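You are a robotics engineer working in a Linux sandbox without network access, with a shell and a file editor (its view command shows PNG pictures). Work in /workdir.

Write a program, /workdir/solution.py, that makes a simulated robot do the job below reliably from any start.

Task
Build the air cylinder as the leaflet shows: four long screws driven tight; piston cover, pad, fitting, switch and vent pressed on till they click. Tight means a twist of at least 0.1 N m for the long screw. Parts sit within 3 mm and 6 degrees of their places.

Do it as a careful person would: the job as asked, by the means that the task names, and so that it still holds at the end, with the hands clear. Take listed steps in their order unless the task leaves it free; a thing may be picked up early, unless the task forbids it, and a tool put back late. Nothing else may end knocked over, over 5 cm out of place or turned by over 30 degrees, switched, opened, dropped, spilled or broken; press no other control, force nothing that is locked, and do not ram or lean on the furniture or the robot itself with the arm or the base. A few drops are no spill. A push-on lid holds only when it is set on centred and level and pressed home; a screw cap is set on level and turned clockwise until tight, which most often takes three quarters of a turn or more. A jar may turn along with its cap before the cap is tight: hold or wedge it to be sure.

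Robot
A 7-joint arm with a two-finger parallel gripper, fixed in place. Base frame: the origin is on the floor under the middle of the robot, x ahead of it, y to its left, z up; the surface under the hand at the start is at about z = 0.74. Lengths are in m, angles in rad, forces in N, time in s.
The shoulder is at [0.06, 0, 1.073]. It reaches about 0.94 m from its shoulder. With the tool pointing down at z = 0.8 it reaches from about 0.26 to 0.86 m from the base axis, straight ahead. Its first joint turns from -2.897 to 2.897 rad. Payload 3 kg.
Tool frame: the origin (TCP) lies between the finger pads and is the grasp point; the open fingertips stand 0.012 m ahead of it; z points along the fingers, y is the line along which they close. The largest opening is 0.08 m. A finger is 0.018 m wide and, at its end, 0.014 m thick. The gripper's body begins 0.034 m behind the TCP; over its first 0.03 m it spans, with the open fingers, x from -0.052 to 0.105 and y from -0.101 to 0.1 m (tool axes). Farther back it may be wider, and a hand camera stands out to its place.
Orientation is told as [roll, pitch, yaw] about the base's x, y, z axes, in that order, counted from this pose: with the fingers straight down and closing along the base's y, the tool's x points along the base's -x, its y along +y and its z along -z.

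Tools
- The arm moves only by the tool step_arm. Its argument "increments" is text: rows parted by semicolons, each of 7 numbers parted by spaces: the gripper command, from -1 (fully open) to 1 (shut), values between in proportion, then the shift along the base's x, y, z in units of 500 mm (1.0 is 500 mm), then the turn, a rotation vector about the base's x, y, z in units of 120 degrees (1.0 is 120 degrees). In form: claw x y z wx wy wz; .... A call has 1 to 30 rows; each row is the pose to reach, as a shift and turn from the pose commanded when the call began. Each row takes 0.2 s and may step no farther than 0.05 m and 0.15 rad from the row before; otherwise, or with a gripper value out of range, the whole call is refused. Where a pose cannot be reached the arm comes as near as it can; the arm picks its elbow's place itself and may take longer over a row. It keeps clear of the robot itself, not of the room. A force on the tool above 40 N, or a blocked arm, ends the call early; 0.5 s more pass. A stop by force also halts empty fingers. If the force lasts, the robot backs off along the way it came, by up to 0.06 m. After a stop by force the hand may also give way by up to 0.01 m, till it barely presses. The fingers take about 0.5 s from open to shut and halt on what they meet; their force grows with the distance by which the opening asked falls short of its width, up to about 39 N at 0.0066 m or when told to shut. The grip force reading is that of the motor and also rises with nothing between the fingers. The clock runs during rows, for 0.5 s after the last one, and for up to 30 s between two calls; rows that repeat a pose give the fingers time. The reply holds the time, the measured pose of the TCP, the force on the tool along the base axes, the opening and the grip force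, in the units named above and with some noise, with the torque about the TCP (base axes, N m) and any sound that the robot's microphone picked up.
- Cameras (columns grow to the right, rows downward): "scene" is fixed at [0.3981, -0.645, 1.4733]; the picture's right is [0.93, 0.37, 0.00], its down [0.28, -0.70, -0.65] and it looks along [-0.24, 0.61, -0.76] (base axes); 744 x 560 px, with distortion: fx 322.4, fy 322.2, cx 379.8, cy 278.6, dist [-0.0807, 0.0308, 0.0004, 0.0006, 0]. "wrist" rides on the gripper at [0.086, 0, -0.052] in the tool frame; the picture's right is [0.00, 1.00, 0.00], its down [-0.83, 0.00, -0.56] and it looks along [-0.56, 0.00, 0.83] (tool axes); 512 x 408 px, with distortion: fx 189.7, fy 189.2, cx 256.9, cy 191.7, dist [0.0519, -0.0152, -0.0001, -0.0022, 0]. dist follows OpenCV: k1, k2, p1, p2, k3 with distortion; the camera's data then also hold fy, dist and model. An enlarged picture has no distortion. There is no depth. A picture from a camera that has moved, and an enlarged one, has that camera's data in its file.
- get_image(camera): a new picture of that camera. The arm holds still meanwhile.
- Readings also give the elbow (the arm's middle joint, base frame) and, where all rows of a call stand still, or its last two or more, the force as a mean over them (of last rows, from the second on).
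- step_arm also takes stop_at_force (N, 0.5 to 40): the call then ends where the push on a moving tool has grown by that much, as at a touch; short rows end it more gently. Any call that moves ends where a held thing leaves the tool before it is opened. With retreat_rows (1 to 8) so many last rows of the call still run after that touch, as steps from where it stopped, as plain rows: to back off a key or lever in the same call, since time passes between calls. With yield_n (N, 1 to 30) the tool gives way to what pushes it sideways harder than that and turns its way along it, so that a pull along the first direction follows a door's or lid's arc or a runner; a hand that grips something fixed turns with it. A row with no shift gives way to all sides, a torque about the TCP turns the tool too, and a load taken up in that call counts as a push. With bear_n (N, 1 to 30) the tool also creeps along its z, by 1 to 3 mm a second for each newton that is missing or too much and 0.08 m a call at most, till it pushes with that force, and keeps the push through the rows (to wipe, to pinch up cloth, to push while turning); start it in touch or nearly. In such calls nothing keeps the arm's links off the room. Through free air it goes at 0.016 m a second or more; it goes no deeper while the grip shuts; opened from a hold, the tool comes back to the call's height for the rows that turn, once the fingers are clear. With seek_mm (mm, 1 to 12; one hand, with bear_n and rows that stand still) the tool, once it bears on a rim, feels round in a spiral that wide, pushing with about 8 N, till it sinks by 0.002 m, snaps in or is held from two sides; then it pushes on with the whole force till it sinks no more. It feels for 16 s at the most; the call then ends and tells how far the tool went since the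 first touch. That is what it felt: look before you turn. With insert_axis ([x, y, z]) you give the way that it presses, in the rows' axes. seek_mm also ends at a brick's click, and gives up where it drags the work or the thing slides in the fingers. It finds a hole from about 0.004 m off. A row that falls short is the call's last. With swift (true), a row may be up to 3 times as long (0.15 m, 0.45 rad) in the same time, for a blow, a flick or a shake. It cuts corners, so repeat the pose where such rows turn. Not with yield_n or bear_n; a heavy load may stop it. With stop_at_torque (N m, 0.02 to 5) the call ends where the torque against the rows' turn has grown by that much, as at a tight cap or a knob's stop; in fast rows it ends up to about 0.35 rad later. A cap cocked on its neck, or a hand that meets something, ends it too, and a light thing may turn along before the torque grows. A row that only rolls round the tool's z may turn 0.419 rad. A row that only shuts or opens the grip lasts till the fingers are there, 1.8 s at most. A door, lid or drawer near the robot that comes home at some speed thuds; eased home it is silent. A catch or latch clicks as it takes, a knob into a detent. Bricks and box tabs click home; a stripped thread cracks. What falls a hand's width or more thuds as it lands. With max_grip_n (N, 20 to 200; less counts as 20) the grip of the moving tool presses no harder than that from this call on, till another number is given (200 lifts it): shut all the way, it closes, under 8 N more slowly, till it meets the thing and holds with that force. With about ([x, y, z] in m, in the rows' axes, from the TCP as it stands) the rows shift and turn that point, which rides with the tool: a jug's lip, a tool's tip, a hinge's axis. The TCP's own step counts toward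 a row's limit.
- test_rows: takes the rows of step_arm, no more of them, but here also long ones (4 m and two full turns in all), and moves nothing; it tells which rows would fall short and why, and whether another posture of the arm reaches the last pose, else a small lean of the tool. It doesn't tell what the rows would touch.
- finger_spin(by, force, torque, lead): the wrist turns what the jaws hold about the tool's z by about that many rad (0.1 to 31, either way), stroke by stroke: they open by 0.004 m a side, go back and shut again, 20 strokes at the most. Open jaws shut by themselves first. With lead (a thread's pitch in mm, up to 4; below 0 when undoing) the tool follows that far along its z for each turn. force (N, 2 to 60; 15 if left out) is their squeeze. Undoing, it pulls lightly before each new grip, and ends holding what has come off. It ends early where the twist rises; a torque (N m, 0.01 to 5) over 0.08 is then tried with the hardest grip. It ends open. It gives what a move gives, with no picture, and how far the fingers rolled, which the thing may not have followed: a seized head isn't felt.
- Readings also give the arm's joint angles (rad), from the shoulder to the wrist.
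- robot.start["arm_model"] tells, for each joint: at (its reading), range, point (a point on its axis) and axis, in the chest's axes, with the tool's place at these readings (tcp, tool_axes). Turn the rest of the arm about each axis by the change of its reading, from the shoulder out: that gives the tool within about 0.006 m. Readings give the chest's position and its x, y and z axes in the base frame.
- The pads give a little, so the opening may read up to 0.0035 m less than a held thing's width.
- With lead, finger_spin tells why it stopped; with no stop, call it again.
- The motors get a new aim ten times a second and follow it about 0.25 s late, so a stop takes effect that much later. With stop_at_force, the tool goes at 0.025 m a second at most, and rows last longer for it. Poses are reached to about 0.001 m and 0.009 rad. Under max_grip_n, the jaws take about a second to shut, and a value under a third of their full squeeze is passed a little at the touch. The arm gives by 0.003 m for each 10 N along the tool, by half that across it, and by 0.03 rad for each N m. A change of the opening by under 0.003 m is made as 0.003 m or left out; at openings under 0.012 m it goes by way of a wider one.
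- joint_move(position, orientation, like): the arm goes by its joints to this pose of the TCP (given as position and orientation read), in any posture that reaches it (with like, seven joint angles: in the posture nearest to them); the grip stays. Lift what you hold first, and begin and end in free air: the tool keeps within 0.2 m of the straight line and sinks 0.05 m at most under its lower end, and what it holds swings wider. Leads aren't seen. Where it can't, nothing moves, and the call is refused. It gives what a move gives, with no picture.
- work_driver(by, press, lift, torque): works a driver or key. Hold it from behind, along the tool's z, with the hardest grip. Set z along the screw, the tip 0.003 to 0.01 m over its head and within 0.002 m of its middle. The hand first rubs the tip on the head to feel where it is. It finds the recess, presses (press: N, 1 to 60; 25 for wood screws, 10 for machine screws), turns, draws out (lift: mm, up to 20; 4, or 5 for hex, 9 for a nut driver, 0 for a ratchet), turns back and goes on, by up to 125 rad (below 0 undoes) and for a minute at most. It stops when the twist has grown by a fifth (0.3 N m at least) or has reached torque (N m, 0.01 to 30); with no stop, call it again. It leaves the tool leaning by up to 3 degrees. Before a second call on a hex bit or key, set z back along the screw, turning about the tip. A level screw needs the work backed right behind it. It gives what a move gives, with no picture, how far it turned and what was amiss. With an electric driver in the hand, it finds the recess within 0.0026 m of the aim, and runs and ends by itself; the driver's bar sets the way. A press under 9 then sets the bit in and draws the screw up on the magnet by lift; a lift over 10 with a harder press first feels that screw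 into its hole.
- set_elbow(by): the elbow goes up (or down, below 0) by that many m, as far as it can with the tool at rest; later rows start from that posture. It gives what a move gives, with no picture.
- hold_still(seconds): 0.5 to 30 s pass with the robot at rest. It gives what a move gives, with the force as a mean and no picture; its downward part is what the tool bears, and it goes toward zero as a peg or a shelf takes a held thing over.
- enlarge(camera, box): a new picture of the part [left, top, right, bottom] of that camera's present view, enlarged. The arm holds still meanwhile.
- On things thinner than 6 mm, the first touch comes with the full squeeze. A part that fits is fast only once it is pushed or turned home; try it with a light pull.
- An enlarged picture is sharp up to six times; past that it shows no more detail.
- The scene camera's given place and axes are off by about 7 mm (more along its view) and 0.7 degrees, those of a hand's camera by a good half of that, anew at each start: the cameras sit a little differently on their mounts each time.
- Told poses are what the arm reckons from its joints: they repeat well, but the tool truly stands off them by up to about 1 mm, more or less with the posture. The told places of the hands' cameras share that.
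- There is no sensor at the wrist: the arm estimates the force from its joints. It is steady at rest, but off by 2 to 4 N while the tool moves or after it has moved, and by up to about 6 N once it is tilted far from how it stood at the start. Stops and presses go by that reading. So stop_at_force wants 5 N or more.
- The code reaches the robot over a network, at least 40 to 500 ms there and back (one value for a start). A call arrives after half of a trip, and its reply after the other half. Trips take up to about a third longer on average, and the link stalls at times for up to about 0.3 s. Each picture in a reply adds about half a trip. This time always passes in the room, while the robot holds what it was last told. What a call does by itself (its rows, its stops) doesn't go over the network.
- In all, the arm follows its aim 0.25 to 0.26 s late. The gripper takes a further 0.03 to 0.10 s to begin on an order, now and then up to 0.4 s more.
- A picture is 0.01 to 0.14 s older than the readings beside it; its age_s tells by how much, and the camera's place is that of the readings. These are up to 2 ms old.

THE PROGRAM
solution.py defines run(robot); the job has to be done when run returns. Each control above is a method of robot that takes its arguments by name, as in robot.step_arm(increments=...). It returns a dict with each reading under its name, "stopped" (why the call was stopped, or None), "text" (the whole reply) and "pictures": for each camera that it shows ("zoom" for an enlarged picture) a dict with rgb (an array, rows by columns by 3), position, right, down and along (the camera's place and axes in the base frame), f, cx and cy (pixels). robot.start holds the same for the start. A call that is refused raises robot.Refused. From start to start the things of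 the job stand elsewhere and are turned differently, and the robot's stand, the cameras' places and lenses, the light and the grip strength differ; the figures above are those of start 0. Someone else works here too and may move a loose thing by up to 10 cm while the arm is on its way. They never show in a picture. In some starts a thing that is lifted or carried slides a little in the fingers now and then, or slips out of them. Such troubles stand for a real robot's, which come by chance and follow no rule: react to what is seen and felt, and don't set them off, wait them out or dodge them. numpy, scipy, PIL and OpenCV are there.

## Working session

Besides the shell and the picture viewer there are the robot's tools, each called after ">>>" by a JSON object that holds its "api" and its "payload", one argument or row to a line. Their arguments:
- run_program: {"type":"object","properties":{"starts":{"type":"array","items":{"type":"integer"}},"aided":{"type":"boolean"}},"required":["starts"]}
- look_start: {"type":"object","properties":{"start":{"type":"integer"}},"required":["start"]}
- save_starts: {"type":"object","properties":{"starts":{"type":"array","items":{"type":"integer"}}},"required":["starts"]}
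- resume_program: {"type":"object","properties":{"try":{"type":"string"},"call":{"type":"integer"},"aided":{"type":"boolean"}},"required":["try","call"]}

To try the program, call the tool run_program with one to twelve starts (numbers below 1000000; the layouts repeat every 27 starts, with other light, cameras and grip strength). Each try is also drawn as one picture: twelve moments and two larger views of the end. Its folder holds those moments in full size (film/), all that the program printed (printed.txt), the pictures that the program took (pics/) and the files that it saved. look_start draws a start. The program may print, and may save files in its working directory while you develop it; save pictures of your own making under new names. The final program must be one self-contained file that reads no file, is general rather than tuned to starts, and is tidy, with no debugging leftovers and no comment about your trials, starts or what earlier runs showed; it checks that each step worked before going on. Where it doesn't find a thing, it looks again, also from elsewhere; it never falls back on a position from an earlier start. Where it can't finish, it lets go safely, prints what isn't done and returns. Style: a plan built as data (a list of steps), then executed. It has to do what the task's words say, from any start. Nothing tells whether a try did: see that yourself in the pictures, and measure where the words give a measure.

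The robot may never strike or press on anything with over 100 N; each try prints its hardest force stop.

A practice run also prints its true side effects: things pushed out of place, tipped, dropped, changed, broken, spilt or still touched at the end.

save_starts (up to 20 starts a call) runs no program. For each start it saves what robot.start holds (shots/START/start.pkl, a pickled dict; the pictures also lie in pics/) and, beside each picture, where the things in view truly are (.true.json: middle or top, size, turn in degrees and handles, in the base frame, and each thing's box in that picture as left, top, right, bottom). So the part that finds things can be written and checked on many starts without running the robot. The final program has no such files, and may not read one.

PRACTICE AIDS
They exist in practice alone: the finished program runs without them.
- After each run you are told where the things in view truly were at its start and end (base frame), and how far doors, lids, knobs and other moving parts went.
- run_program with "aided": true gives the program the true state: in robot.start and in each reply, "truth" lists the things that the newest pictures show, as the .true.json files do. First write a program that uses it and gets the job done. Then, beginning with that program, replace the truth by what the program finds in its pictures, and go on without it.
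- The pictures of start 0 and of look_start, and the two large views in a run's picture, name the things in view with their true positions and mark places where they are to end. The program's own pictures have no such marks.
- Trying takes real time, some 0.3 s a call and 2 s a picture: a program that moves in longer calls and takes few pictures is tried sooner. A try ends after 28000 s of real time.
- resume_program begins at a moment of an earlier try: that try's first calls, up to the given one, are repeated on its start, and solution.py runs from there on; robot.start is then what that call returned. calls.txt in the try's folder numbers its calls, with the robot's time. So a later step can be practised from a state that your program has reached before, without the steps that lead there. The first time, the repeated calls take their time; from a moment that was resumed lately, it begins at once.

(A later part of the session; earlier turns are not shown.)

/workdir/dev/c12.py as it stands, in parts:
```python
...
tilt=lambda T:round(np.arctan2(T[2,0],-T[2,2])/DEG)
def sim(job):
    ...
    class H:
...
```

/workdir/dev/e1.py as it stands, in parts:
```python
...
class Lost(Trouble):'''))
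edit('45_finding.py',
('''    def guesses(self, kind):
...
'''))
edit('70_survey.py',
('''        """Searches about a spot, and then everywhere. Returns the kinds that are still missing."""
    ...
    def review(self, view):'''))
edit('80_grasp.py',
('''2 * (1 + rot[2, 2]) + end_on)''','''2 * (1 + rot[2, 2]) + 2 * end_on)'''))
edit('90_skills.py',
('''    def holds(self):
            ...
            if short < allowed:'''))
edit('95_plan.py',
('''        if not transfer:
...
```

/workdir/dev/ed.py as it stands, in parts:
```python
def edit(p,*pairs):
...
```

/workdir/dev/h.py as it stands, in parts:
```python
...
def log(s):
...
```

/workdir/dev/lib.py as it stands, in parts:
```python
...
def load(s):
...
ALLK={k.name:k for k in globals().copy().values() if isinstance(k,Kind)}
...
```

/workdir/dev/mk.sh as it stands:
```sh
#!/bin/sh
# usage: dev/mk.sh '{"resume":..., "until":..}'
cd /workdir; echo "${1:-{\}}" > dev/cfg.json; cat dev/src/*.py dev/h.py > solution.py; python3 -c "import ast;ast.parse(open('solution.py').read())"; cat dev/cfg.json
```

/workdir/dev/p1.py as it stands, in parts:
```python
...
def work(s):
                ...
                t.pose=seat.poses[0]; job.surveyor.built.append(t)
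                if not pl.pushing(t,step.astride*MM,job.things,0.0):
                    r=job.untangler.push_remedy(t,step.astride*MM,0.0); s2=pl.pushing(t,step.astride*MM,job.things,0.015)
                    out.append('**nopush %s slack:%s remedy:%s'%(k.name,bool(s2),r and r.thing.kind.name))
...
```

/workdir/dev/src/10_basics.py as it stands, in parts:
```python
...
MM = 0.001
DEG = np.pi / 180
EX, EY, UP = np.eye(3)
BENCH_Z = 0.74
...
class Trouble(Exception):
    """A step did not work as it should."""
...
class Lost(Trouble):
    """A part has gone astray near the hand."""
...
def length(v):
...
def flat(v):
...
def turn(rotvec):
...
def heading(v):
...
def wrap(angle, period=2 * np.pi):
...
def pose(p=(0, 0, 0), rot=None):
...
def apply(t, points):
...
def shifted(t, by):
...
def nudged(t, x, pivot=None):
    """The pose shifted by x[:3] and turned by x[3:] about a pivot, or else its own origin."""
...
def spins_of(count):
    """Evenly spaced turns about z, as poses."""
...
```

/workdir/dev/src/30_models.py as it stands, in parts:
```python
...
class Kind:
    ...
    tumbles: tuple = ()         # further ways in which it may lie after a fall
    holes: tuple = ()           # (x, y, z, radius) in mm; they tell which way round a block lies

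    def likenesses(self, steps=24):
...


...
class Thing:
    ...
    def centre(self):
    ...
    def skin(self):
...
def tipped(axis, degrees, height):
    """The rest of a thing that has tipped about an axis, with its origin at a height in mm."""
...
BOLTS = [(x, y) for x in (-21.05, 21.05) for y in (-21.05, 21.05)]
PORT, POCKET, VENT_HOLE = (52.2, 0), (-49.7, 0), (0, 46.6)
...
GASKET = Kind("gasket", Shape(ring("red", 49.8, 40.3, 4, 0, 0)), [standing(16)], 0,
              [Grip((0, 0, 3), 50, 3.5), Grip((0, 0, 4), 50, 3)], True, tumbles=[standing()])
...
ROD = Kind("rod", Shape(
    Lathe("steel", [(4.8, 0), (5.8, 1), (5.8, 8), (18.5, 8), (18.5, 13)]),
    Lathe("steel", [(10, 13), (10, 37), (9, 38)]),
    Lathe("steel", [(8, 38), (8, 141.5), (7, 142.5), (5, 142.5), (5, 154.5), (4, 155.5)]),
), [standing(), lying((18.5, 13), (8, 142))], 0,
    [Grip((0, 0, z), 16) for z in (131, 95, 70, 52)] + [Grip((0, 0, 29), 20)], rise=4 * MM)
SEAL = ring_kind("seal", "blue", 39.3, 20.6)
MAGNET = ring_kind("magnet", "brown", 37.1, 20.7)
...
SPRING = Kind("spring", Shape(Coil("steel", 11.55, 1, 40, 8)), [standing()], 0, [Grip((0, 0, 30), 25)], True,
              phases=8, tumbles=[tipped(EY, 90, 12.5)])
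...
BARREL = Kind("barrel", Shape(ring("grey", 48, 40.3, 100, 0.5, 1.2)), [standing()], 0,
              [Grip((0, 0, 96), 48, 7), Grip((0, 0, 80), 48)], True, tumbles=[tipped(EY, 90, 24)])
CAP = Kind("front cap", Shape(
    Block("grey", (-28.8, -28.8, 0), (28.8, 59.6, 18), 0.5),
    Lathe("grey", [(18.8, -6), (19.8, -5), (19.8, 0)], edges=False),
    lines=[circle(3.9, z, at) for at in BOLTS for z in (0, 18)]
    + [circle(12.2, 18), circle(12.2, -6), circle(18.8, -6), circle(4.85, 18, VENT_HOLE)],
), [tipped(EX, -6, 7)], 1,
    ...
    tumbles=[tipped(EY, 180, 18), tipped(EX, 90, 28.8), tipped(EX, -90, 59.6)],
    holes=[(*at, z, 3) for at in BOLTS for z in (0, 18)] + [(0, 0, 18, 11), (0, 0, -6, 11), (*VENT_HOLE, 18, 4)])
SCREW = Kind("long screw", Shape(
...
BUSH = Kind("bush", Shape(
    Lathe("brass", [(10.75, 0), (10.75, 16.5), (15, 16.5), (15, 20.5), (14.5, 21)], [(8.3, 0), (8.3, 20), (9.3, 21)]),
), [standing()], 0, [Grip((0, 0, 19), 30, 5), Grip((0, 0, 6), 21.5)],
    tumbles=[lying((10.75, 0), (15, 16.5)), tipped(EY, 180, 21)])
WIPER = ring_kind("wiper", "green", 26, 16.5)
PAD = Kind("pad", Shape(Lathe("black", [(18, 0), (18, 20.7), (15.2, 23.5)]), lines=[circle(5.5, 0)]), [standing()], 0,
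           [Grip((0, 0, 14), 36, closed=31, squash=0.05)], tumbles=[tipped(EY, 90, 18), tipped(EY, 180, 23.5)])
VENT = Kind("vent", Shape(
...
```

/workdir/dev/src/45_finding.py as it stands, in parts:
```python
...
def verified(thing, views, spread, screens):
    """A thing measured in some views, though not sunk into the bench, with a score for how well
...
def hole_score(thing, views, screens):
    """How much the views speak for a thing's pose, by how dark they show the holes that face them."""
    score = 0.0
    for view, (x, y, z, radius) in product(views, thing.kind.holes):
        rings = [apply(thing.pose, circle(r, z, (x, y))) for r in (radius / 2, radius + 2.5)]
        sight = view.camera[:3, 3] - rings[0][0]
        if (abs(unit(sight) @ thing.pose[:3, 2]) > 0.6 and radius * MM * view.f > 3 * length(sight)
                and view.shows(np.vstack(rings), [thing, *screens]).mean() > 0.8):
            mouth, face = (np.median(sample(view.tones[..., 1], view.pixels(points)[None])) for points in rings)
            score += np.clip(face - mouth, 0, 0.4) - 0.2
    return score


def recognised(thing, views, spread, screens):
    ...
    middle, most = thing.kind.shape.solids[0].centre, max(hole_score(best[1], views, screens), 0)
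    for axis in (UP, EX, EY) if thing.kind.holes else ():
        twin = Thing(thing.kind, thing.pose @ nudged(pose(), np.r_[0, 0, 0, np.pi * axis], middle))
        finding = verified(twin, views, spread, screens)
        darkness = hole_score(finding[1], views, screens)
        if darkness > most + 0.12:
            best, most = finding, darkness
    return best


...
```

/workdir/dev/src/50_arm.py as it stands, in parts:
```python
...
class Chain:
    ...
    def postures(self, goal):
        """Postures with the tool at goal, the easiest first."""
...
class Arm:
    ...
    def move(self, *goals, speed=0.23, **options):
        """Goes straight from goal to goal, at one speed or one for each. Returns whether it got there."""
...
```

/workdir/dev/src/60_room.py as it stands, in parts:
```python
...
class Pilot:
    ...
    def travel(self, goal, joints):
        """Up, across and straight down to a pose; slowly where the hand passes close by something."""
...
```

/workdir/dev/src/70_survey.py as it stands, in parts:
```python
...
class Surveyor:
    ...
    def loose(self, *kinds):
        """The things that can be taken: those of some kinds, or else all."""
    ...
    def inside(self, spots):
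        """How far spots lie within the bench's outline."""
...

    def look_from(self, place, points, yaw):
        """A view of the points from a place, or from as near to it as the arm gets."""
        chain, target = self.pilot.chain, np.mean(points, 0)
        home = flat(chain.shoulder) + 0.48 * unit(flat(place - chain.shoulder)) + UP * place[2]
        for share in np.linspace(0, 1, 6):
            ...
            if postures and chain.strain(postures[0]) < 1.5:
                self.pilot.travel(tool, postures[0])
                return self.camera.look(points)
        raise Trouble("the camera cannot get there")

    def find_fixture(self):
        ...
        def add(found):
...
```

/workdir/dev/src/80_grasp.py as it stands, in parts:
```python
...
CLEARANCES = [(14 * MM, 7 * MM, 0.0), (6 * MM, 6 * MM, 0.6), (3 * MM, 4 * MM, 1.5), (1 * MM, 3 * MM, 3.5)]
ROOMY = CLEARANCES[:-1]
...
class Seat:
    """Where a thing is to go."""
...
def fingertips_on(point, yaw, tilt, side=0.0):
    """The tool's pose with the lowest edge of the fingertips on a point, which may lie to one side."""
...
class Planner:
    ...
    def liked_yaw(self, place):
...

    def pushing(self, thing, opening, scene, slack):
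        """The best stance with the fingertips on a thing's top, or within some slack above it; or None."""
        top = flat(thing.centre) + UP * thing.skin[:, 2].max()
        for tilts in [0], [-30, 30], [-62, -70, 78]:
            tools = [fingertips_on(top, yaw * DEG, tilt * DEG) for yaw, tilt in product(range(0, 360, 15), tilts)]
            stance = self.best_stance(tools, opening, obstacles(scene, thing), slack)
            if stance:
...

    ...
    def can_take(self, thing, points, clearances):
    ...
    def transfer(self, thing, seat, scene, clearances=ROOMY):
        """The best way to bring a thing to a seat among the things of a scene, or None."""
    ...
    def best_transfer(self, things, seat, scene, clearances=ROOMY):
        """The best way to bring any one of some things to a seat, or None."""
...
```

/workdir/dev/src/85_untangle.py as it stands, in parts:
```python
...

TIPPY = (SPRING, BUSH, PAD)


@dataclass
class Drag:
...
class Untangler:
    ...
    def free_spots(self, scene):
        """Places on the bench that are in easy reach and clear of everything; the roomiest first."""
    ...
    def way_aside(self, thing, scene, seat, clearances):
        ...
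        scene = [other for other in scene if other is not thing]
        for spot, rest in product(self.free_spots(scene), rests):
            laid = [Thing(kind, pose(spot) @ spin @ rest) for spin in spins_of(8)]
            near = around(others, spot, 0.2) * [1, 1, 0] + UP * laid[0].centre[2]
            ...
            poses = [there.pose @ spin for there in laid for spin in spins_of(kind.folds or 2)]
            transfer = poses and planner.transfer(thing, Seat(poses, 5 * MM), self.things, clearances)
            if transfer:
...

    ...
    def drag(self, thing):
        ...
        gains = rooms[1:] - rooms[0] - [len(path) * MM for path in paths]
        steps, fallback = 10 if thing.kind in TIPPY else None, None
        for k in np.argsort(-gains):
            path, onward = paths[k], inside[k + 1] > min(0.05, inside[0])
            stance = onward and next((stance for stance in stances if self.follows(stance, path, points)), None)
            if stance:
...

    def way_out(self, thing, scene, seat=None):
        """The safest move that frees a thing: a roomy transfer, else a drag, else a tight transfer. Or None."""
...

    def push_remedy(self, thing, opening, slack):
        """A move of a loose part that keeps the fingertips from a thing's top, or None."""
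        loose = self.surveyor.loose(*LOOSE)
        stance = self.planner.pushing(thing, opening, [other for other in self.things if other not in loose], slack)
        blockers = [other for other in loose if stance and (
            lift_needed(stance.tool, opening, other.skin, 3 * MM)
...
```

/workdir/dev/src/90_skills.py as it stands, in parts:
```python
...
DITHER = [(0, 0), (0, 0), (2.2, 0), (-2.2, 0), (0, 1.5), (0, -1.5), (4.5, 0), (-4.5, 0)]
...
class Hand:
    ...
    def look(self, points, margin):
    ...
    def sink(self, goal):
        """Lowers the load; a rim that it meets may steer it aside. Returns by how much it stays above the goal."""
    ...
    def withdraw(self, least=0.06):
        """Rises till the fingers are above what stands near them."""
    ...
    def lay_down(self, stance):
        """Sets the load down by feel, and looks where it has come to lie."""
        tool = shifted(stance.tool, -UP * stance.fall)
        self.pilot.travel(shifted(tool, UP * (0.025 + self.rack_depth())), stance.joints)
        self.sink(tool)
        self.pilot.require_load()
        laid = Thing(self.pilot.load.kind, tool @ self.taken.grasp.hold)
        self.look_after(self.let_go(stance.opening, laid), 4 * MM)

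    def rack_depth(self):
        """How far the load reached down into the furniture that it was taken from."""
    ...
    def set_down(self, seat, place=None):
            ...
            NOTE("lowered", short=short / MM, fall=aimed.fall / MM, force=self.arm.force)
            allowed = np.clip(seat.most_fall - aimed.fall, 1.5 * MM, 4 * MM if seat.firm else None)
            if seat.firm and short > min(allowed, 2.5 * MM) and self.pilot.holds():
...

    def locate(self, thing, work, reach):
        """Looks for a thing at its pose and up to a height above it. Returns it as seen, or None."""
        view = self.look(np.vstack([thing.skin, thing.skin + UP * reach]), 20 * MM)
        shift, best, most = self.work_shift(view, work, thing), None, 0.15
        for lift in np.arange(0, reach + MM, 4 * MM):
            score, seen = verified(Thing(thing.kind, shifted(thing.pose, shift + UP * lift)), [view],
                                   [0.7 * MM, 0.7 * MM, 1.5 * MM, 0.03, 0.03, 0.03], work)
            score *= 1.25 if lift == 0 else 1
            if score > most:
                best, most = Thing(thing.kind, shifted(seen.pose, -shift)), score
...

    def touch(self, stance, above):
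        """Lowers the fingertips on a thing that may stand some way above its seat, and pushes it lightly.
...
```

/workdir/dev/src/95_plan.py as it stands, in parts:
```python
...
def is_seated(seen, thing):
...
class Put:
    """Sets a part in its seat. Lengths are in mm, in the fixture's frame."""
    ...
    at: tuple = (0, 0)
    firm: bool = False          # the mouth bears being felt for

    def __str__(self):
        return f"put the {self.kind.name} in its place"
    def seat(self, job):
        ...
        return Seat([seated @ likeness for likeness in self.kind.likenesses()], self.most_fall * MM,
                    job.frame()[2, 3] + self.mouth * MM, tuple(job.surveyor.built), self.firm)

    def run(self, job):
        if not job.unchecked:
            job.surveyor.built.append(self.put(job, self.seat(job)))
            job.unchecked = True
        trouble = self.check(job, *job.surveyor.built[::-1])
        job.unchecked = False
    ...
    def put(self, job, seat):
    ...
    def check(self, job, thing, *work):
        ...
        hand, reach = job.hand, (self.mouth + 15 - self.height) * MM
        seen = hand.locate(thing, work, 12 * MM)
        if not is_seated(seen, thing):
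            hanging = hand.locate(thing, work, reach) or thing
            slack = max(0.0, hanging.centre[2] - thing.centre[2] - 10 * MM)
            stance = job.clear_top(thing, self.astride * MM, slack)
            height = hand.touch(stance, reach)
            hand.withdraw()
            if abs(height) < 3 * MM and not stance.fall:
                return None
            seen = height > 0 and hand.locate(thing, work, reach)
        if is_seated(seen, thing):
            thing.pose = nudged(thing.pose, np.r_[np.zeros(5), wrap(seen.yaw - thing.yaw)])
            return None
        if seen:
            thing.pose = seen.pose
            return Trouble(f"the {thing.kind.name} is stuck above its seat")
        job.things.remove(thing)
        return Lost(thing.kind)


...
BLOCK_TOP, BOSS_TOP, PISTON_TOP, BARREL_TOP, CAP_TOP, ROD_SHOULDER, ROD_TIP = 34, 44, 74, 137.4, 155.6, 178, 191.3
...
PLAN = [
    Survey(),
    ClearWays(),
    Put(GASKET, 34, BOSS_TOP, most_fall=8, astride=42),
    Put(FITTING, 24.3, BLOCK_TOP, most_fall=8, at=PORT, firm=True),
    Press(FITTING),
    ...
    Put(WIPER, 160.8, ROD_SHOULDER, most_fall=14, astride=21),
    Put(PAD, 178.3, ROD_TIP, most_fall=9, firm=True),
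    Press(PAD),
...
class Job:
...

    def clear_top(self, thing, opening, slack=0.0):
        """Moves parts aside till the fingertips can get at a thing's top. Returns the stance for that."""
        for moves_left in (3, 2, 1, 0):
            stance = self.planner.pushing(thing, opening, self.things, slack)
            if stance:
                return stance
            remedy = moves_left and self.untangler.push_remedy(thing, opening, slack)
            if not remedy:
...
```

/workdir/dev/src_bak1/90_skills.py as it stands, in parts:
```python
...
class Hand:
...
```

```bash
cd /workdir; for r in 037_start207 034_start173; do echo $r; awk '/STATE 28/{f=1} /STATE 29/{f=0} f' runs/$r/log.txt | grep -v 'step_arm: stopped=\|holds fits\|confirm\|nearby\|bearing' | cut -c1-130 | awk '/aim/{n++; if(n%2) next} 1' | head -75; done; cat dev/c12.py
```

```text
037_start207
 697.2 == STATE 28 call 441 real 1700: put the pad in its place
 697.2 making room for pad 
 697.2 Drag pad cost=5.17 opening=80.00 tilt=-5.00
 718.3 dragged pad height=-1.16 push=6.50 force=[3.70 -2.60 6.30] went=[-75.10 63.30 -0.30]
 719.7 making room for pad 
 719.7 Drag pad cost=2.01 opening=80.00 tilt=0.00
 737.9 dragged pad height=-1.27 push=5.90 force=[1.90 -7.40 9.20] went=[-74.40 61.80 0.00]
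 739.3 making room for pad 
 739.3 Drag pad cost=1.81 opening=80.00 tilt=5.00
 759.2 dragged pad height=-1.06 push=3.90 force=[-0.10 -1.20 0.40] went=[-49.70 87.40 -3.10]
 781.8   found pad score=0.22 at=[735.69 283.54 751.77]
 781.8 rehearsed pad cost=[0.77 0.05]
 781.8 plan pad cost=[0.77 0.05] fall=0.00 tilt=[5.00 5.00]
 793.3 grip pad short=0.10 opening=30.60 width=36.00
 795.8 TROUBLE the pad has gone astray 
 800.0   found pad score=0.34 at=[736.63 282.23 757.98]
 800.0 rehearsed pad cost=[2.82 0.88]
 800.0 plan pad cost=[2.82 0.88] fall=0.00 tilt=[4.85 -85.02]
 816.0 grip pad short=-0.25 opening=33.80 width=36.00
 826.0 aim support=0.63 moved=[-2.72 0.28 2.30] turned=0.36 shift=[-0.47 -0.33 -0.54] #93
 830.5 lowered short=14.50 fall=0.00 force=[1.20 -0.90 -1.00]
 833.3 felt short=6.00 aside=[1.59 -0.13 6.00] force=[2.00 -2.40 0.00]
 838.1 aim support=0.59 moved=[-2.86 0.28 2.44] turned=1.43 shift=[-0.25 -0.43 1.04] #95
 842.8 lowered short=13.40 fall=0.00 force=[2.20 -2.20 1.30]
 846.2 felt short=4.50 aside=[1.82 0.42 4.50] force=[2.40 -1.40 1.80]
 853.9 aim support=0.62 moved=[-2.97 0.30 2.53] turned=2.84 shift=[-0.73 -0.17 -0.14] #97
 859.0 lowered short=5.20 fall=0.00 force=[2.30 -2.40 1.00]
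 865.7 felt short=5.30 aside=[2.28 -1.12 5.30] force=[2.40 -4.20 -0.40]
 873.2 aim support=0.60 moved=[-2.89 0.30 2.10] turned=0.56 shift=[-0.73 -0.09 0.10] #99
 877.6 lowered short=15.32 fall=0.00 force=[2.40 -1.10 0.50]
 888.2 felt short=5.62 aside=[3.53 0.44 5.62] force=[2.80 -1.20 0.30]
 895.9 aim support=0.58 moved=[-3.50 0.33 2.72] turned=3.90 shift=[-0.54 -0.16 1.01] #101
 900.4 lowered short=14.21 fall=0.00 force=[2.10 -1.90 -0.50]
 903.9 felt short=4.61 aside=[1.88 -1.46 4.61] force=[1.70 -2.00 0.90]
 911.5 aim support=0.59 moved=[-3.46 0.31 2.67] turned=5.45 shift=[-0.26 0.23 -0.07] #103
 916.0 lowered short=15.44 fall=0.00 force=[1.20 -1.70 -0.50]
 924.9 felt short=5.14 aside=[3.06 2.14 5.14] force=[1.30 -1.80 1.60]
 929.8 aim support=0.59 moved=[-3.40 0.30 2.48] turned=4.53 shift=[-0.32 0.11 -0.20] #105
 934.6 lowered short=14.17 fall=0.00 force=[2.10 -2.80 -0.40]
 943.9 felt short=4.97 aside=[-0.23 1.62 4.97] force=[2.80 -3.00 -0.90]
 949.0 aim support=0.60 moved=[-3.46 0.32 2.07] turned=1.95 shift=[-0.57 0.12 0.13] #107
 953.6 lowered short=15.39 fall=0.00 force=[1.90 -2.50 1.10]
 963.6 felt short=4.79 aside=[6.07 -0.92 4.79] force=[1.70 -0.70 2.20]
 964.6 TROUBLE the pad does not go in 
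 976.1 rehearsed pad cost=[2.09 0.78]
 976.1 plan pad cost=[2.09 0.78] fall=0.00 tilt=[4.62 -85.02]
 985.6 grip pad short=-0.63 opening=33.60 width=36.00
 995.5 aim support=0.69 moved=[-3.93 0.33 1.52] turned=2.06 shift=[-0.29 -0.20 0.03] #110
1000.0 lowered short=13.88 fall=0.00 force=[0.60 -1.60 1.90]
1002.9 felt short=4.98 aside=[1.60 0.31 4.98] force=[1.10 -1.30 1.80]
1007.5 aim support=0.70 moved=[-3.97 0.34 1.55] turned=2.10 shift=[-0.20 -0.55 -0.51] #112
1012.3 lowered short=15.55 fall=0.00 force=[0.90 -2.60 -0.40]
1016.8 felt short=5.75 aside=[1.58 -0.43 5.75] force=[1.80 -1.50 2.40]
1021.3 aim support=0.66 moved=[-4.08 0.32 1.57] turned=1.06 shift=[-0.70 -0.01 -0.07] #114
1026.0 lowered short=4.65 fall=0.00 force=[1.70 -3.20 13.00]
1031.6 felt short=5.05 aside=[-0.19 1.30 5.05] force=[3.30 -0.90 1.80]
1039.4 aim support=0.68 moved=[-4.09 0.32 1.46] turned=1.99 shift=[-0.59 -0.09 -0.49] #116
1044.0 lowered short=15.93 fall=0.00 force=[0.60 -1.80 1.10]
1053.5 felt short=5.93 aside=[4.86 -0.08 5.93] force=[1.80 -2.20 1.80]
1060.8 aim support=0.68 moved=[-4.11 0.32 1.47] turned=1.96 shift=[-0.21 -0.41 -0.37] #118
1065.2 lowered short=15.83 fall=0.00 force=[2.10 -4.30 0.50]
1070.8 felt short=5.53 aside=[2.78 -1.71 5.53] force=[2.90 -2.80 0.60]
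1075.3 aim support=0.65 moved=[-4.19 0.33 1.50] turned=1.84 shift=[-0.24 -0.32 -0.38] #120
1079.7 lowered short=15.81 fall=0.00 force=[1.90 -2.30 1.00]
1089.2 felt short=5.51 aside=[2.62 1.76 5.51] force=[1.80 -2.00 1.20]
1093.8 aim support=0.67 moved=[-4.20 0.31 1.47] turned=1.84 shift=[-0.20 -0.39 -0.32] #122
1098.4 lowered short=14.95 fall=0.00 force=[2.10 -2.80 0.00]
1101.7 felt short=5.35 aside=[-1.41 -0.21 5.35] force=[1.00 -2.60 1.30]
1106.1 aim support=0.68 moved=[-4.20 0.32 1.43] turned=2.16 shift=[-0.21 -0.44 -0.46] #124
1110.7 lowered short=15.75 fall=0.00 force=[0.80 -1.70 1.40]
1119.8 felt short=5.85 aside=[6.54 -0.44 5.85] force=[0.50 -1.90 0.80]
1120.8 TROUBLE the pad does not go in 
1131.6 rehearsed pad cost=[2.45 0.75]
1131.6 plan pad cost=[2.45 0.75] fall=0.00 tilt=[-4.41 85.02]
1149.0 grip pad short=-0.00 opening=33.80 width=36.00
034_start173
1003.5 == STATE 28 call 496 real 1851: put the pad in its place
1003.5 rehearsed pad cost=[0.20 0.24]
1003.5 plan pad cost=[0.20 0.24] fall=7.27 tilt=[-10.00 -10.00]
1020.2 grip pad short=1.02 opening=33.80 width=36.00
1031.8 aim support=0.54 moved=[-4.33 0.40 3.51] turned=1.82 shift=[-0.13 0.46 0.33] #91
1035.8 lowered short=1.39 fall=7.27 force=[-1.80 -2.60 2.50]
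1039.1 locate pad score=0.15 off=[0.00 0.00 0.00] lean=0.01 yaw=0.00 shift=[0.08 0.94 -0.74] #92
1039.1 locate pad score=0.15 off=[0.00 0.00 0.00] lean=0.01 yaw=0.00 shift=[0.15 1.00 -0.81] #93
1046.5 touch height=-9.16 fall=0.00 force=[-1.40 -0.20 0.40]
1048.3 TROUBLE the pad has gone astray 
1065.7   found pad score=0.33 at=[331.35 339.91 757.97]
1065.7 rehearsed pad cost=[0.12 0.90]
1065.7 plan pad cost=[0.12 0.90] fall=0.00 tilt=[-0.11 -89.99]
1079.1 grip pad short=0.05 opening=33.70 width=36.00
1082.8    REFUSED joint_move: it found no way there; nothing moved
1094.4 aim support=0.55 moved=[-4.22 0.36 0.48] turned=1.72 shift=[-0.37 0.35 0.93] #96
1100.2 lowered short=3.34 fall=0.00 force=[-2.50 -3.00 10.30]
1108.2 felt short=3.64 aside=[2.11 0.68 3.64] force=[0.00 -1.80 0.40]
1111.6 locate pad score=0.40 off=[-0.09 0.03 1.66] lean=0.66 yaw=0.00 shift=[-0.00 0.35 0.35] #97
from st import *
import time
tilt=lambda T:round(np.arctan2(T[2,0],-T[2,2])/DEG)
def sim(job):
    out=[]
    class H:
        def take(h,x): h.x=x
        def lay_down(h,st):
            x=h.x; old=x.thing.centre; x.thing.pose=shifted(st.tool,-UP*st.fall)@x.grasp.hold
            out.append('[aside %s %.1f/%.1f by %d]'%(x.thing.kind.name,x.pick.cost,x.place.cost,length(x.thing.centre-old)/MM))
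        def drag(h,x):
            old=copy(x.thing); x.thing.pose=x.pick.tool@x.path[-1]@inverse(x.pick.tool)@old.pose
            out.append('[DRAG %s %.1f op%d t%d by %s tw %d]'%(old.kind.name,x.pick.cost,x.pick.opening/MM,tilt(x.pick.tool),np.round(job.frame()[:3,:3].T@(x.thing.centre-old.centre)/MM)[:2],wrap(x.thing.yaw-old.yaw)/DEG))
    job.hand=H(); return out
if __name__=='__main__':
    job=state('038_start208',21); job.racked_driver=state('037_start208',21).surveyor.loose(DRIVER)[0]
    out=sim(job); t=time.time(); seat=job.rack_seat(12)
    x=job.clear_way(DRIVER,seat) or job.planner.best_transfer(job.parts(DRIVER,seat),seat,job.things,CLEARANCES)
    print(out, x and (x.grasp.grip.point,x.pick.cost,x.place.cost,tilt(x.pick.tool),tilt(x.place.tool),x.place.fall),time.time()-t)
    plot(job,job.surveyor.loose(DRIVER)[0].centre,0.45)
```

```bash
cd /workdir; export OMP_NUM_THREADS=1 OPENBLAS_NUM_THREADS=1; python3 - <<'E'
import sys; sys.path.insert(0,'dev'); from ed import edit
edit('30_models.py',
('''    holes: tuple = ()           # (x, y, z, radius) in mm; they tell which way round a block lies
''','''    holes: tuple = ()           # (x, y, z, radius) in mm; they tell which way round it lies
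    blanks: tuple = ()          # likewise, the plain spots where a hole would be if it lay the other way up
'''),
('''    holes=[(*at, z, 3) for at in BOLTS for z in (0, 18)] + [(0, 0, 18, 11), (0, 0, -6, 11), (*VENT_HOLE, 18, 4)])''',
 '''    holes=[(*at, z, 3) for at in BOLTS for z in (0, 18)] + [(*VENT_HOLE, 18, 4)], blanks=[(*VENT_HOLE, 0, 4)])'''),
('''tumbles=[tipped(EY, 90, 18), tipped(EY, 180, 23.5)])''','''tumbles=[tipped(EY, 90, 18), tipped(EY, 180, 23.5)],
           holes=[(0, 0, 0, 5)], blanks=[(0, 0, 23.5, 5)])'''))
edit('45_finding.py',
('''    """How much the views speak for a thing's pose, by how dark they show the holes that face them."""
    score = 0.0
    for view, (x, y, z, radius) in product(views, thing.kind.holes):
''','''    """How much the views speak for a thing's pose, by how dark they show the holes and blanks that face them."""
    score, spots = 0.0, [(1, hole) for hole in thing.kind.holes] + [(-1, blank) for blank in thing.kind.blanks]
    for view, (sign, (x, y, z, radius)) in product(views, spots):
'''),
('> 0.6 and radius * MM','> 0.5 and radius * MM'),
('score += np.clip(face - mouth, 0, 0.4) - 0.2','score += sign * (np.clip(face - mouth, 0, 0.4) - 0.2)'),
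('''    for axis in (UP, EX, EY) if thing.kind.holes else ():
        twin = Thing(thing.kind, thing.pose @ nudged(pose(), np.r_[0, 0, 0, np.pi * axis], middle))
''','''    axes = (UP, EX, EY, EY) if thing.kind.folds else (EY,)
    for axis in axes if thing.kind.holes else ():
        twin = Thing(thing.kind, thing.pose @ nudged(pose(), np.r_[0, 0, 0, np.pi * axis], middle))
'''),
('''            best, most = finding, darkness
''','''            best, most, thing = finding, darkness, finding[1]
'''))
edit('80_grasp.py',
('''    firm: bool = False          # the mouth bears being felt for
''','''    firm: bool = False          # the mouth bears being felt for
    most_short: float = 4 * MM  # how far short of the aim it may be stopped and yet be in
'''),
('''    def pushing(self, thing, opening, scene, slack):
        """The best stance with the fingertips on a thing's top, or within some slack above it; or None."""
        top = flat(thing.centre) + UP * thing.skin[:, 2].max()
        for tilts in [0], [-30, 30], [-62, -70, 78]:
            tools = [fingertips_on(top, yaw * DEG, tilt * DEG) for yaw, tilt in product(range(0, 360, 15), tilts)]
''','''    def pushing(self, thing, opening, scene, slack, lean):
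        """The best stance with the fingertips on a thing's top, or within some slack above it; or None.
        If the thing is cocked, the fingers come in line with its lean, so that one meets its high side."""
        top, yaws = flat(thing.centre) + UP * thing.skin[:, 2].max(), np.arange(0, 360, 15) * DEG
        if length(lean) > 0.08:
            yaws = [yaw for yaw in yaws if abs(np.sin(yaw - heading(lean))) > 0.75]
        for tilts in [0], [-30, 30], [-62, -70, 78]:
            tools = [fingertips_on(top, yaw, tilt * DEG) for yaw, tilt in product(yaws, tilts)]
'''))
edit('85_untangle.py',
('''TIPPY = (SPRING, BUSH, PAD)
''','''TIPPY = (SPRING, BUSH, PAD)
SET_FALL = 5 * MM               # from this height a thing is still set down by feel
TIP_FALL = 0.03                 # from this height a thing may be let go, if it can't be turned over otherwise
'''),
('''        for spot, rest in product(self.free_spots(scene), rests):
''','''        falls = [SET_FALL, TIP_FALL] if thing.tumbled else [SET_FALL]
        for fall, spot, rest in product(falls, self.free_spots(scene), rests):
'''),
('Seat(poses, 5 * MM)','Seat(poses, fall)'),
('''        steps, fallback = 10 if thing.kind in TIPPY else None, None
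        for k in np.argsort(-gains):
            path, onward = paths[k], inside[k + 1] > min(0.05, inside[0])
''','''        least_gain = 0.0 if self.planner.can_take(thing, points, ROOMY[:-1]) else -1.0
        steps, fallback = 10 if thing.kind in TIPPY else None, None
        for k in np.argsort(-gains):
            path, onward = paths[k], gains[k] > least_gain and inside[k + 1] > min(0.05, inside[0])
'''),
('''    def push_remedy(self, thing, opening, slack):''','''    def push_remedy(self, thing, opening, slack, lean):'''),
('''        stance = self.planner.pushing(thing, opening, [other for other in self.things if other not in loose], slack)
''','''        fixed = [other for other in self.things if other not in loose]
        stance = self.planner.pushing(thing, opening, fixed, slack, lean)
'''))
edit('90_skills.py',
('''        tool = shifted(stance.tool, -UP * stance.fall)
        self.pilot.travel(shifted(tool, UP * (0.025 + self.rack_depth())), stance.joints)
        self.sink(tool)
        self.pilot.require_load()
        laid = Thing(self.pilot.load.kind, tool @ self.taken.grasp.hold)
''','''        tool = shifted(stance.tool, -UP * min(stance.fall, SET_FALL))
        self.pilot.travel(shifted(tool, UP * (0.025 + self.rack_depth())), stance.joints)
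        self.sink(tool)
        self.pilot.require_load()
        laid = Thing(self.pilot.load.kind, shifted(stance.tool, -UP * stance.fall) @ self.taken.grasp.hold)
'''),
('1.5 * MM, 4 * MM if seat.firm else None)','1.5 * MM, seat.most_short)'),
('''        """Looks for a thing at its pose and up to a height above it. Returns it as seen, or None."""''',
 '''        """Looks for a thing at its pose and up to a height above it, where it may hang cocked.
        Returns it as seen, or None."""'''),
('''        for lift in np.arange(0, reach + MM, 4 * MM):
            score, seen = verified(Thing(thing.kind, shifted(thing.pose, shift + UP * lift)), [view],
                                   [0.7 * MM, 0.7 * MM, 1.5 * MM, 0.03, 0.03, 0.03], work)
''','''        for lift in np.arange(0, reach + MM, 4 * MM):
            lean = 0.12 if lift else 0.03
            score, seen = verified(Thing(thing.kind, shifted(thing.pose, shift + UP * lift)), [view],
                                   [0.7 * MM, 0.7 * MM, 1.5 * MM, lean, lean, 0.03], work)
'''),
('''    def touch(self, stance, above):''','''    def stand_back(self, thing):
        """Goes to where the camera sees a thing on the fixture from above and from one side."""
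        yaw = self.planner.liked_yaw(thing.centre)
        place = flat(thing.centre) - 0.11 * turn(UP * yaw)[:, 0] + UP * (BENCH_Z + 0.33)
        self.surveyor.go_to_see(place, thing.centre, yaw)

    def touch(self, stance, above):'''))
edit('70_survey.py',
('''    def look_from(self, place, points, yaw):
        """A view of the points from a place, or from as near to it as the arm gets."""
        chain, target = self.pilot.chain, np.mean(points, 0)
''','''    def go_to_see(self, place, target, yaw):
        """Points the camera at a target from a place, or from as near to it as the arm gets."""
        chain = self.pilot.chain
'''),
('''                self.pilot.travel(tool, postures[0])
                return self.camera.look(points)
        raise Trouble("the camera cannot get there")
''','''                return self.pilot.travel(tool, postures[0])
        raise Trouble("the camera cannot get there")

    def look_from(self, place, points, yaw):
        self.go_to_see(place, np.mean(points, 0), yaw)
        return self.camera.look(points)
'''))
edit('95_plan.py',
('''    firm: bool = False          # the mouth bears being felt for
''','''    firm: bool = False          # the mouth bears being felt for
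    most_short: float = 4       # how far short of the aim it may be stopped and yet be in
'''),
('tuple(job.surveyor.built), self.firm)','tuple(job.surveyor.built), self.firm, self.most_short * MM)'),
('''        if not job.unchecked:
            job.surveyor.built.append(self.put(job, self.seat(job)))
            job.unchecked = True
''','''        if job.unchecked:
            job.hand.stand_back(job.surveyor.built[-1])
        else:
            job.surveyor.built.append(self.put(job, self.seat(job)))
            job.unchecked = True
'''),
('''        seen = hand.locate(thing, work, 12 * MM)
        if not is_seated(seen, thing):
            hanging = hand.locate(thing, work, reach) or thing
            slack = max(0.0, hanging.centre[2] - thing.centre[2] - 10 * MM)
            stance = job.clear_top(thing, self.astride * MM, slack)
            height = hand.touch(stance, reach)
            hand.withdraw()
            if abs(height) < 3 * MM and not stance.fall:
                return None
            seen = height > 0 and hand.locate(thing, work, reach)
        if is_seated(seen, thing):
            thing.pose = nudged(thing.pose, np.r_[np.zeros(5), wrap(seen.yaw - thing.yaw)])
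            return None
        if seen:
            thing.pose = seen.pose
            return Trouble(f"the {thing.kind.name} is stuck above its seat")
        job.things.remove(thing)
        return Lost(thing.kind)
''','''        for pushes_left in (3, 2, 1, 0):
            seen = hand.locate(thing, work, 12 * MM)
            if is_seated(seen, thing):
                thing.pose = nudged(thing.pose, np.r_[np.zeros(5), wrap(seen.yaw - thing.yaw)])
                return None
            hanging = hand.locate(thing, work, reach)
            if not pushes_left:
                break
            lean = flat(hanging.pose[:3, 2]) if hanging else turn(UP * pushes_left * 60 * DEG)[:, 0]
            slack = max(0.0, (hanging or thing).centre[2] - thing.centre[2] - 10 * MM)
            stance = job.clear_top(thing, self.astride * MM, slack, lean)
            height = hand.touch(stance, reach)
            hand.withdraw()
            if abs(height) < 3 * MM and not stance.fall:
                return None
            if height < 0:
                job.things.remove(thing)
                return Lost(thing.kind)
            hand.stand_back(thing)
        thing.pose = hanging.pose if hanging else shifted(thing.pose, UP * height)
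        return Trouble(f"the {thing.kind.name} is stuck above its seat")
'''),
('Put(PAD, 178.3, ROD_TIP, most_fall=9, firm=True)','Put(PAD, 178.3, ROD_TIP, most_fall=6.5, firm=True, most_short=6.5)'),
('def clear_top(self, thing, opening, slack=0.0):','def clear_top(self, thing, opening, slack=0.0, lean=(0, 0)):'),
('self.things, slack)','self.things, slack, lean)'),
('push_remedy(thing, opening, slack)','push_remedy(thing, opening, slack, lean)'))
E
sed -i 's/MM,job.things,0.0):/MM,job.things,0.0,(0,0)):/; s/astride\*MM,0.0); s2/astride*MM,0.0,(0,0)); s2/; s/job.things,0.015)/job.things,0.015,(0,0))/' dev/p1.py
cat > dev/q4.py <<'E'
from c12 import *
from multiprocessing import Pool
def work(a):
    run,n,kind,rest,at=a; kind=ALLK[kind]
    job=state(run,n); t=job.surveyor.loose(kind)[0]
    t.pose=pose([at[0],at[1],BENCH_Z],turn(UP*at[2]))@kind.tumbles[rest]
    out=sim(job); H=job.hand.__class__; old=H.lay_down
    def ld(h,st): old(h,st); out.append('(t%d/%d fall %d up %.2f)'%(tilt(h.x.pick.tool),tilt(st.tool),st.fall/MM,h.x.thing.pose[2,2]))
    H.lay_down=ld
    t0=time.time(); step=PLAN[n]; seat=step.seat(job)
    x=job.clear_way(kind,seat) or job.planner.best_transfer(job.parts(kind,seat),seat,job.things,CLEARANCES)
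    return a,out, x and (x.grasp.grip.point,round(x.pick.cost,1),round(x.place.cost,1),tilt(x.pick.tool),tilt(x.place.tool),round(x.place.fall/MM)),round(time.time()-t0)
if __name__=='__main__':
    cv2.setNumThreads(1)
    with Pool(2) as p:
        for o in p.imap(work,[('041_start217',26,'bush',1,(.363,.67,0)),('041_start217',26,'bush',1,(.417,.584,0)),('041_start238',28,'pad',1,(.782,.31,0)),('041_start238',28,'pad',1,(.5,.0,0)),('041_start238',26,'bush',1,(.5,.0,0)),('041_start238',26,'bush',0,(.5,.0,1)),('041_start223',26,'bush',1,(.5,-.4,0)),('041_start223',16,'front cap',0,(.5,-.4,0))]): print(o,flush=True)
E
cd dev; timeout 550 python3 q4.py
```

```text
(('041_start217', 26, 'bush', 1, (0.363, 0.67, 0)), [], None, 248)
(('041_start217', 26, 'bush', 1, (0.417, 0.584, 0)), ['[DRAG bush 5.2 op80 t20 by [-57.  14.] tw 0]', '[DRAG bush 0.6 op16 t15 by [-39.  10.] tw 0]'], None, 375)
(('041_start238', 28, 'pad', 1, (0.782, 0.31, 0)), ['[aside pad 2.2/0.9 by 691]', '(t-25/65 fall 19 up -0.00)'], ((0, 0, 14), np.float64(0.0), np.float64(0.8), 0, 90, 0), 29)
(('041_start238', 28, 'pad', 1, (0.5, 0.0, 0)), ['[aside pad 0.5/0.9 by 651]', '(t-20/70 fall 24 up -0.00)'], ((0, 0, 14), np.float64(0.4), np.float64(0.3), 10, -80, 2), 28)
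(('041_start238', 26, 'bush', 1, (0.5, 0.0, 0)), [], None, 226)
(('041_start238', 26, 'bush', 0, (0.5, 0.0, 1)), [], ((0, 0, 19), np.float64(0.2), np.float64(2.1), 1, -75, 11), 1)
```

```bash
cd /workdir; export OMP_NUM_THREADS=1 OPENBLAS_NUM_THREADS=1; sed -i 's/^TIP_FALL = 0.03                 #/TIP_FALL = 0.045                #/' dev/src/85_untangle.py; grep -n TIP_FALL dev/src/85_untangle.py; cd dev; sed -i "s/,('041_start238',28,'pad',1,(.782,.31,0)),('041_start238',28,'pad',1,(.5,.0,0))//; s/,('041_start238',26,'bush',0,(.5,.0,1))//" q4.py; timeout 400 python3 q4.py
```

```text
7:TIP_FALL = 0.045                # from this height a thing may be let go, if it can't be turned over otherwise
51:        falls = [SET_FALL, TIP_FALL] if thing.tumbled else [SET_FALL]
(('041_start217', 26, 'bush', 1, (0.363, 0.67, 0)), ['[aside bush 1.6/1.9 by 340]', '(t-25/79 fall 39 up 0.25)'], ((0, 0, 19), np.float64(0.2), np.float64(2.1), 1, -75, 11), 71)
(('041_start217', 26, 'bush', 1, (0.417, 0.584, 0)), ['[DRAG bush 5.2 op80 t20 by [-57.  14.] tw 0]', '[aside bush 1.6/2.8 by 371]', '(t-20/84 fall 42 up 0.25)'], ((0, 0, 19), np.float64(0.2), np.float64(2.1), 1, -75, 11), 73)
(('041_start238', 26, 'bush', 1, (0.5, 0.0, 0)), ['[aside bush 0.9/1.4 by 651]', '(t-30/74 fall 35 up 0.25)'], ((0, 0, 19), np.float64(0.3), np.float64(2.1), 1, -75, 11), 68)
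(('041_start223', 26, 'bush', 1, (0.5, -0.4, 0)), ['[aside bush 1.4/1.4 by 746]', '(t-30/74 fall 35 up 0.25)'], ((0, 0, 19), np.float64(0.7), np.float64(2.1), 21, -55, 10), 73)
(('041_start223', 16, 'front cap', 0, (0.5, -0.4, 0)), ['[aside front cap 1.8/1.6 by 731]', '(t-5/85 fall 10 up 0.00)'], ((0, 2, 9), np.float64(1.2), np.float64(1.5), 35, -55, 0), 117)
```

```bash
cd /workdir; cat > dev/x6.py <<'E'
def turn_over(kind, rests):
    sv, un, pl = job.surveyor, job.untangler, job.planner
    sv.fallen.add(kind)
    for k in range(5):
        job.find(kind); t = sv.loose(kind)[0]
        log('XX %s up=%.2f' % (kind.name, t.pose[2, 2]))
        if t.pose[2, 2] < -0.9: return
        rest = kind.tumbles[1] if abs(t.pose[2, 2]) < 0.7 else kind.tumbles[0]
        x = None
        for spot in list(un.free_spots(job.things))[:3]:
            x = x or pl.transfer(t, Seat([pose(spot) @ a @ rest @ b for a in spins_of(8) for b in spins_of(2)], TIP_FALL), job.things)
        try:
            if not x:
                w = un.way_out(t, job.things)
                if not w: return
                job.shift(w); continue
            log('XX turning, fall %.0f' % (x.place.fall / MM)); job.shift(x)
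        except Trouble as e:
            log('XX trouble %s' % e); job.recover(e)
def find_step(kind, cls=Put, n=0): return [s for s in PLAN if isinstance(s, cls) and s.kind is kind][n]
def do(step): log('== DO %s' % step); job.do(step)
let_go = job.hand.let_go
def cocked(angle, shift):
    def f(opening, thing):
        job.hand.let_go = let_go
        t = job.arm.tool; c = apply(t @ job.pilot.load.pose, thing.kind.shape.centre)
        job.arm.move(nudged(t, np.r_[shift * MM * np.cross(t[:3, 1], UP), t[:3, 1] * angle * DEG], c), speed=0.02, stop_at_force=10)
        return let_go(opening, thing)
    return f
do(PLAN[0]); do(find_step(GASKET)); do(find_step(ROD))
for step in (find_step(SEAL), find_step(MAGNET), find_step(SEAL, n=1)):
    job.clear_way(step.kind, step.seat(job)); job.hand.let_go = cocked(14, 1.0); do(step); job.hand.let_go = let_go
do(find_step(BARREL)); do(find_step(CAP))
turn_over(BUSH, None); do(find_step(BUSH))
step = find_step(WIPER); job.clear_way(WIPER, step.seat(job))
DITHER[0] = (1.7, 0); do(replace(step, most_short=12)); DITHER[0] = (0, 0)
turn_over(PAD, None); do(find_step(PAD)); do(find_step(PAD, Press))
E
dev/mk.sh '{"exec":"/workdir/dev/x6.py","until":0}'
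```

```text
{"exec":"/workdir/dev/x6.py","until":0}
```

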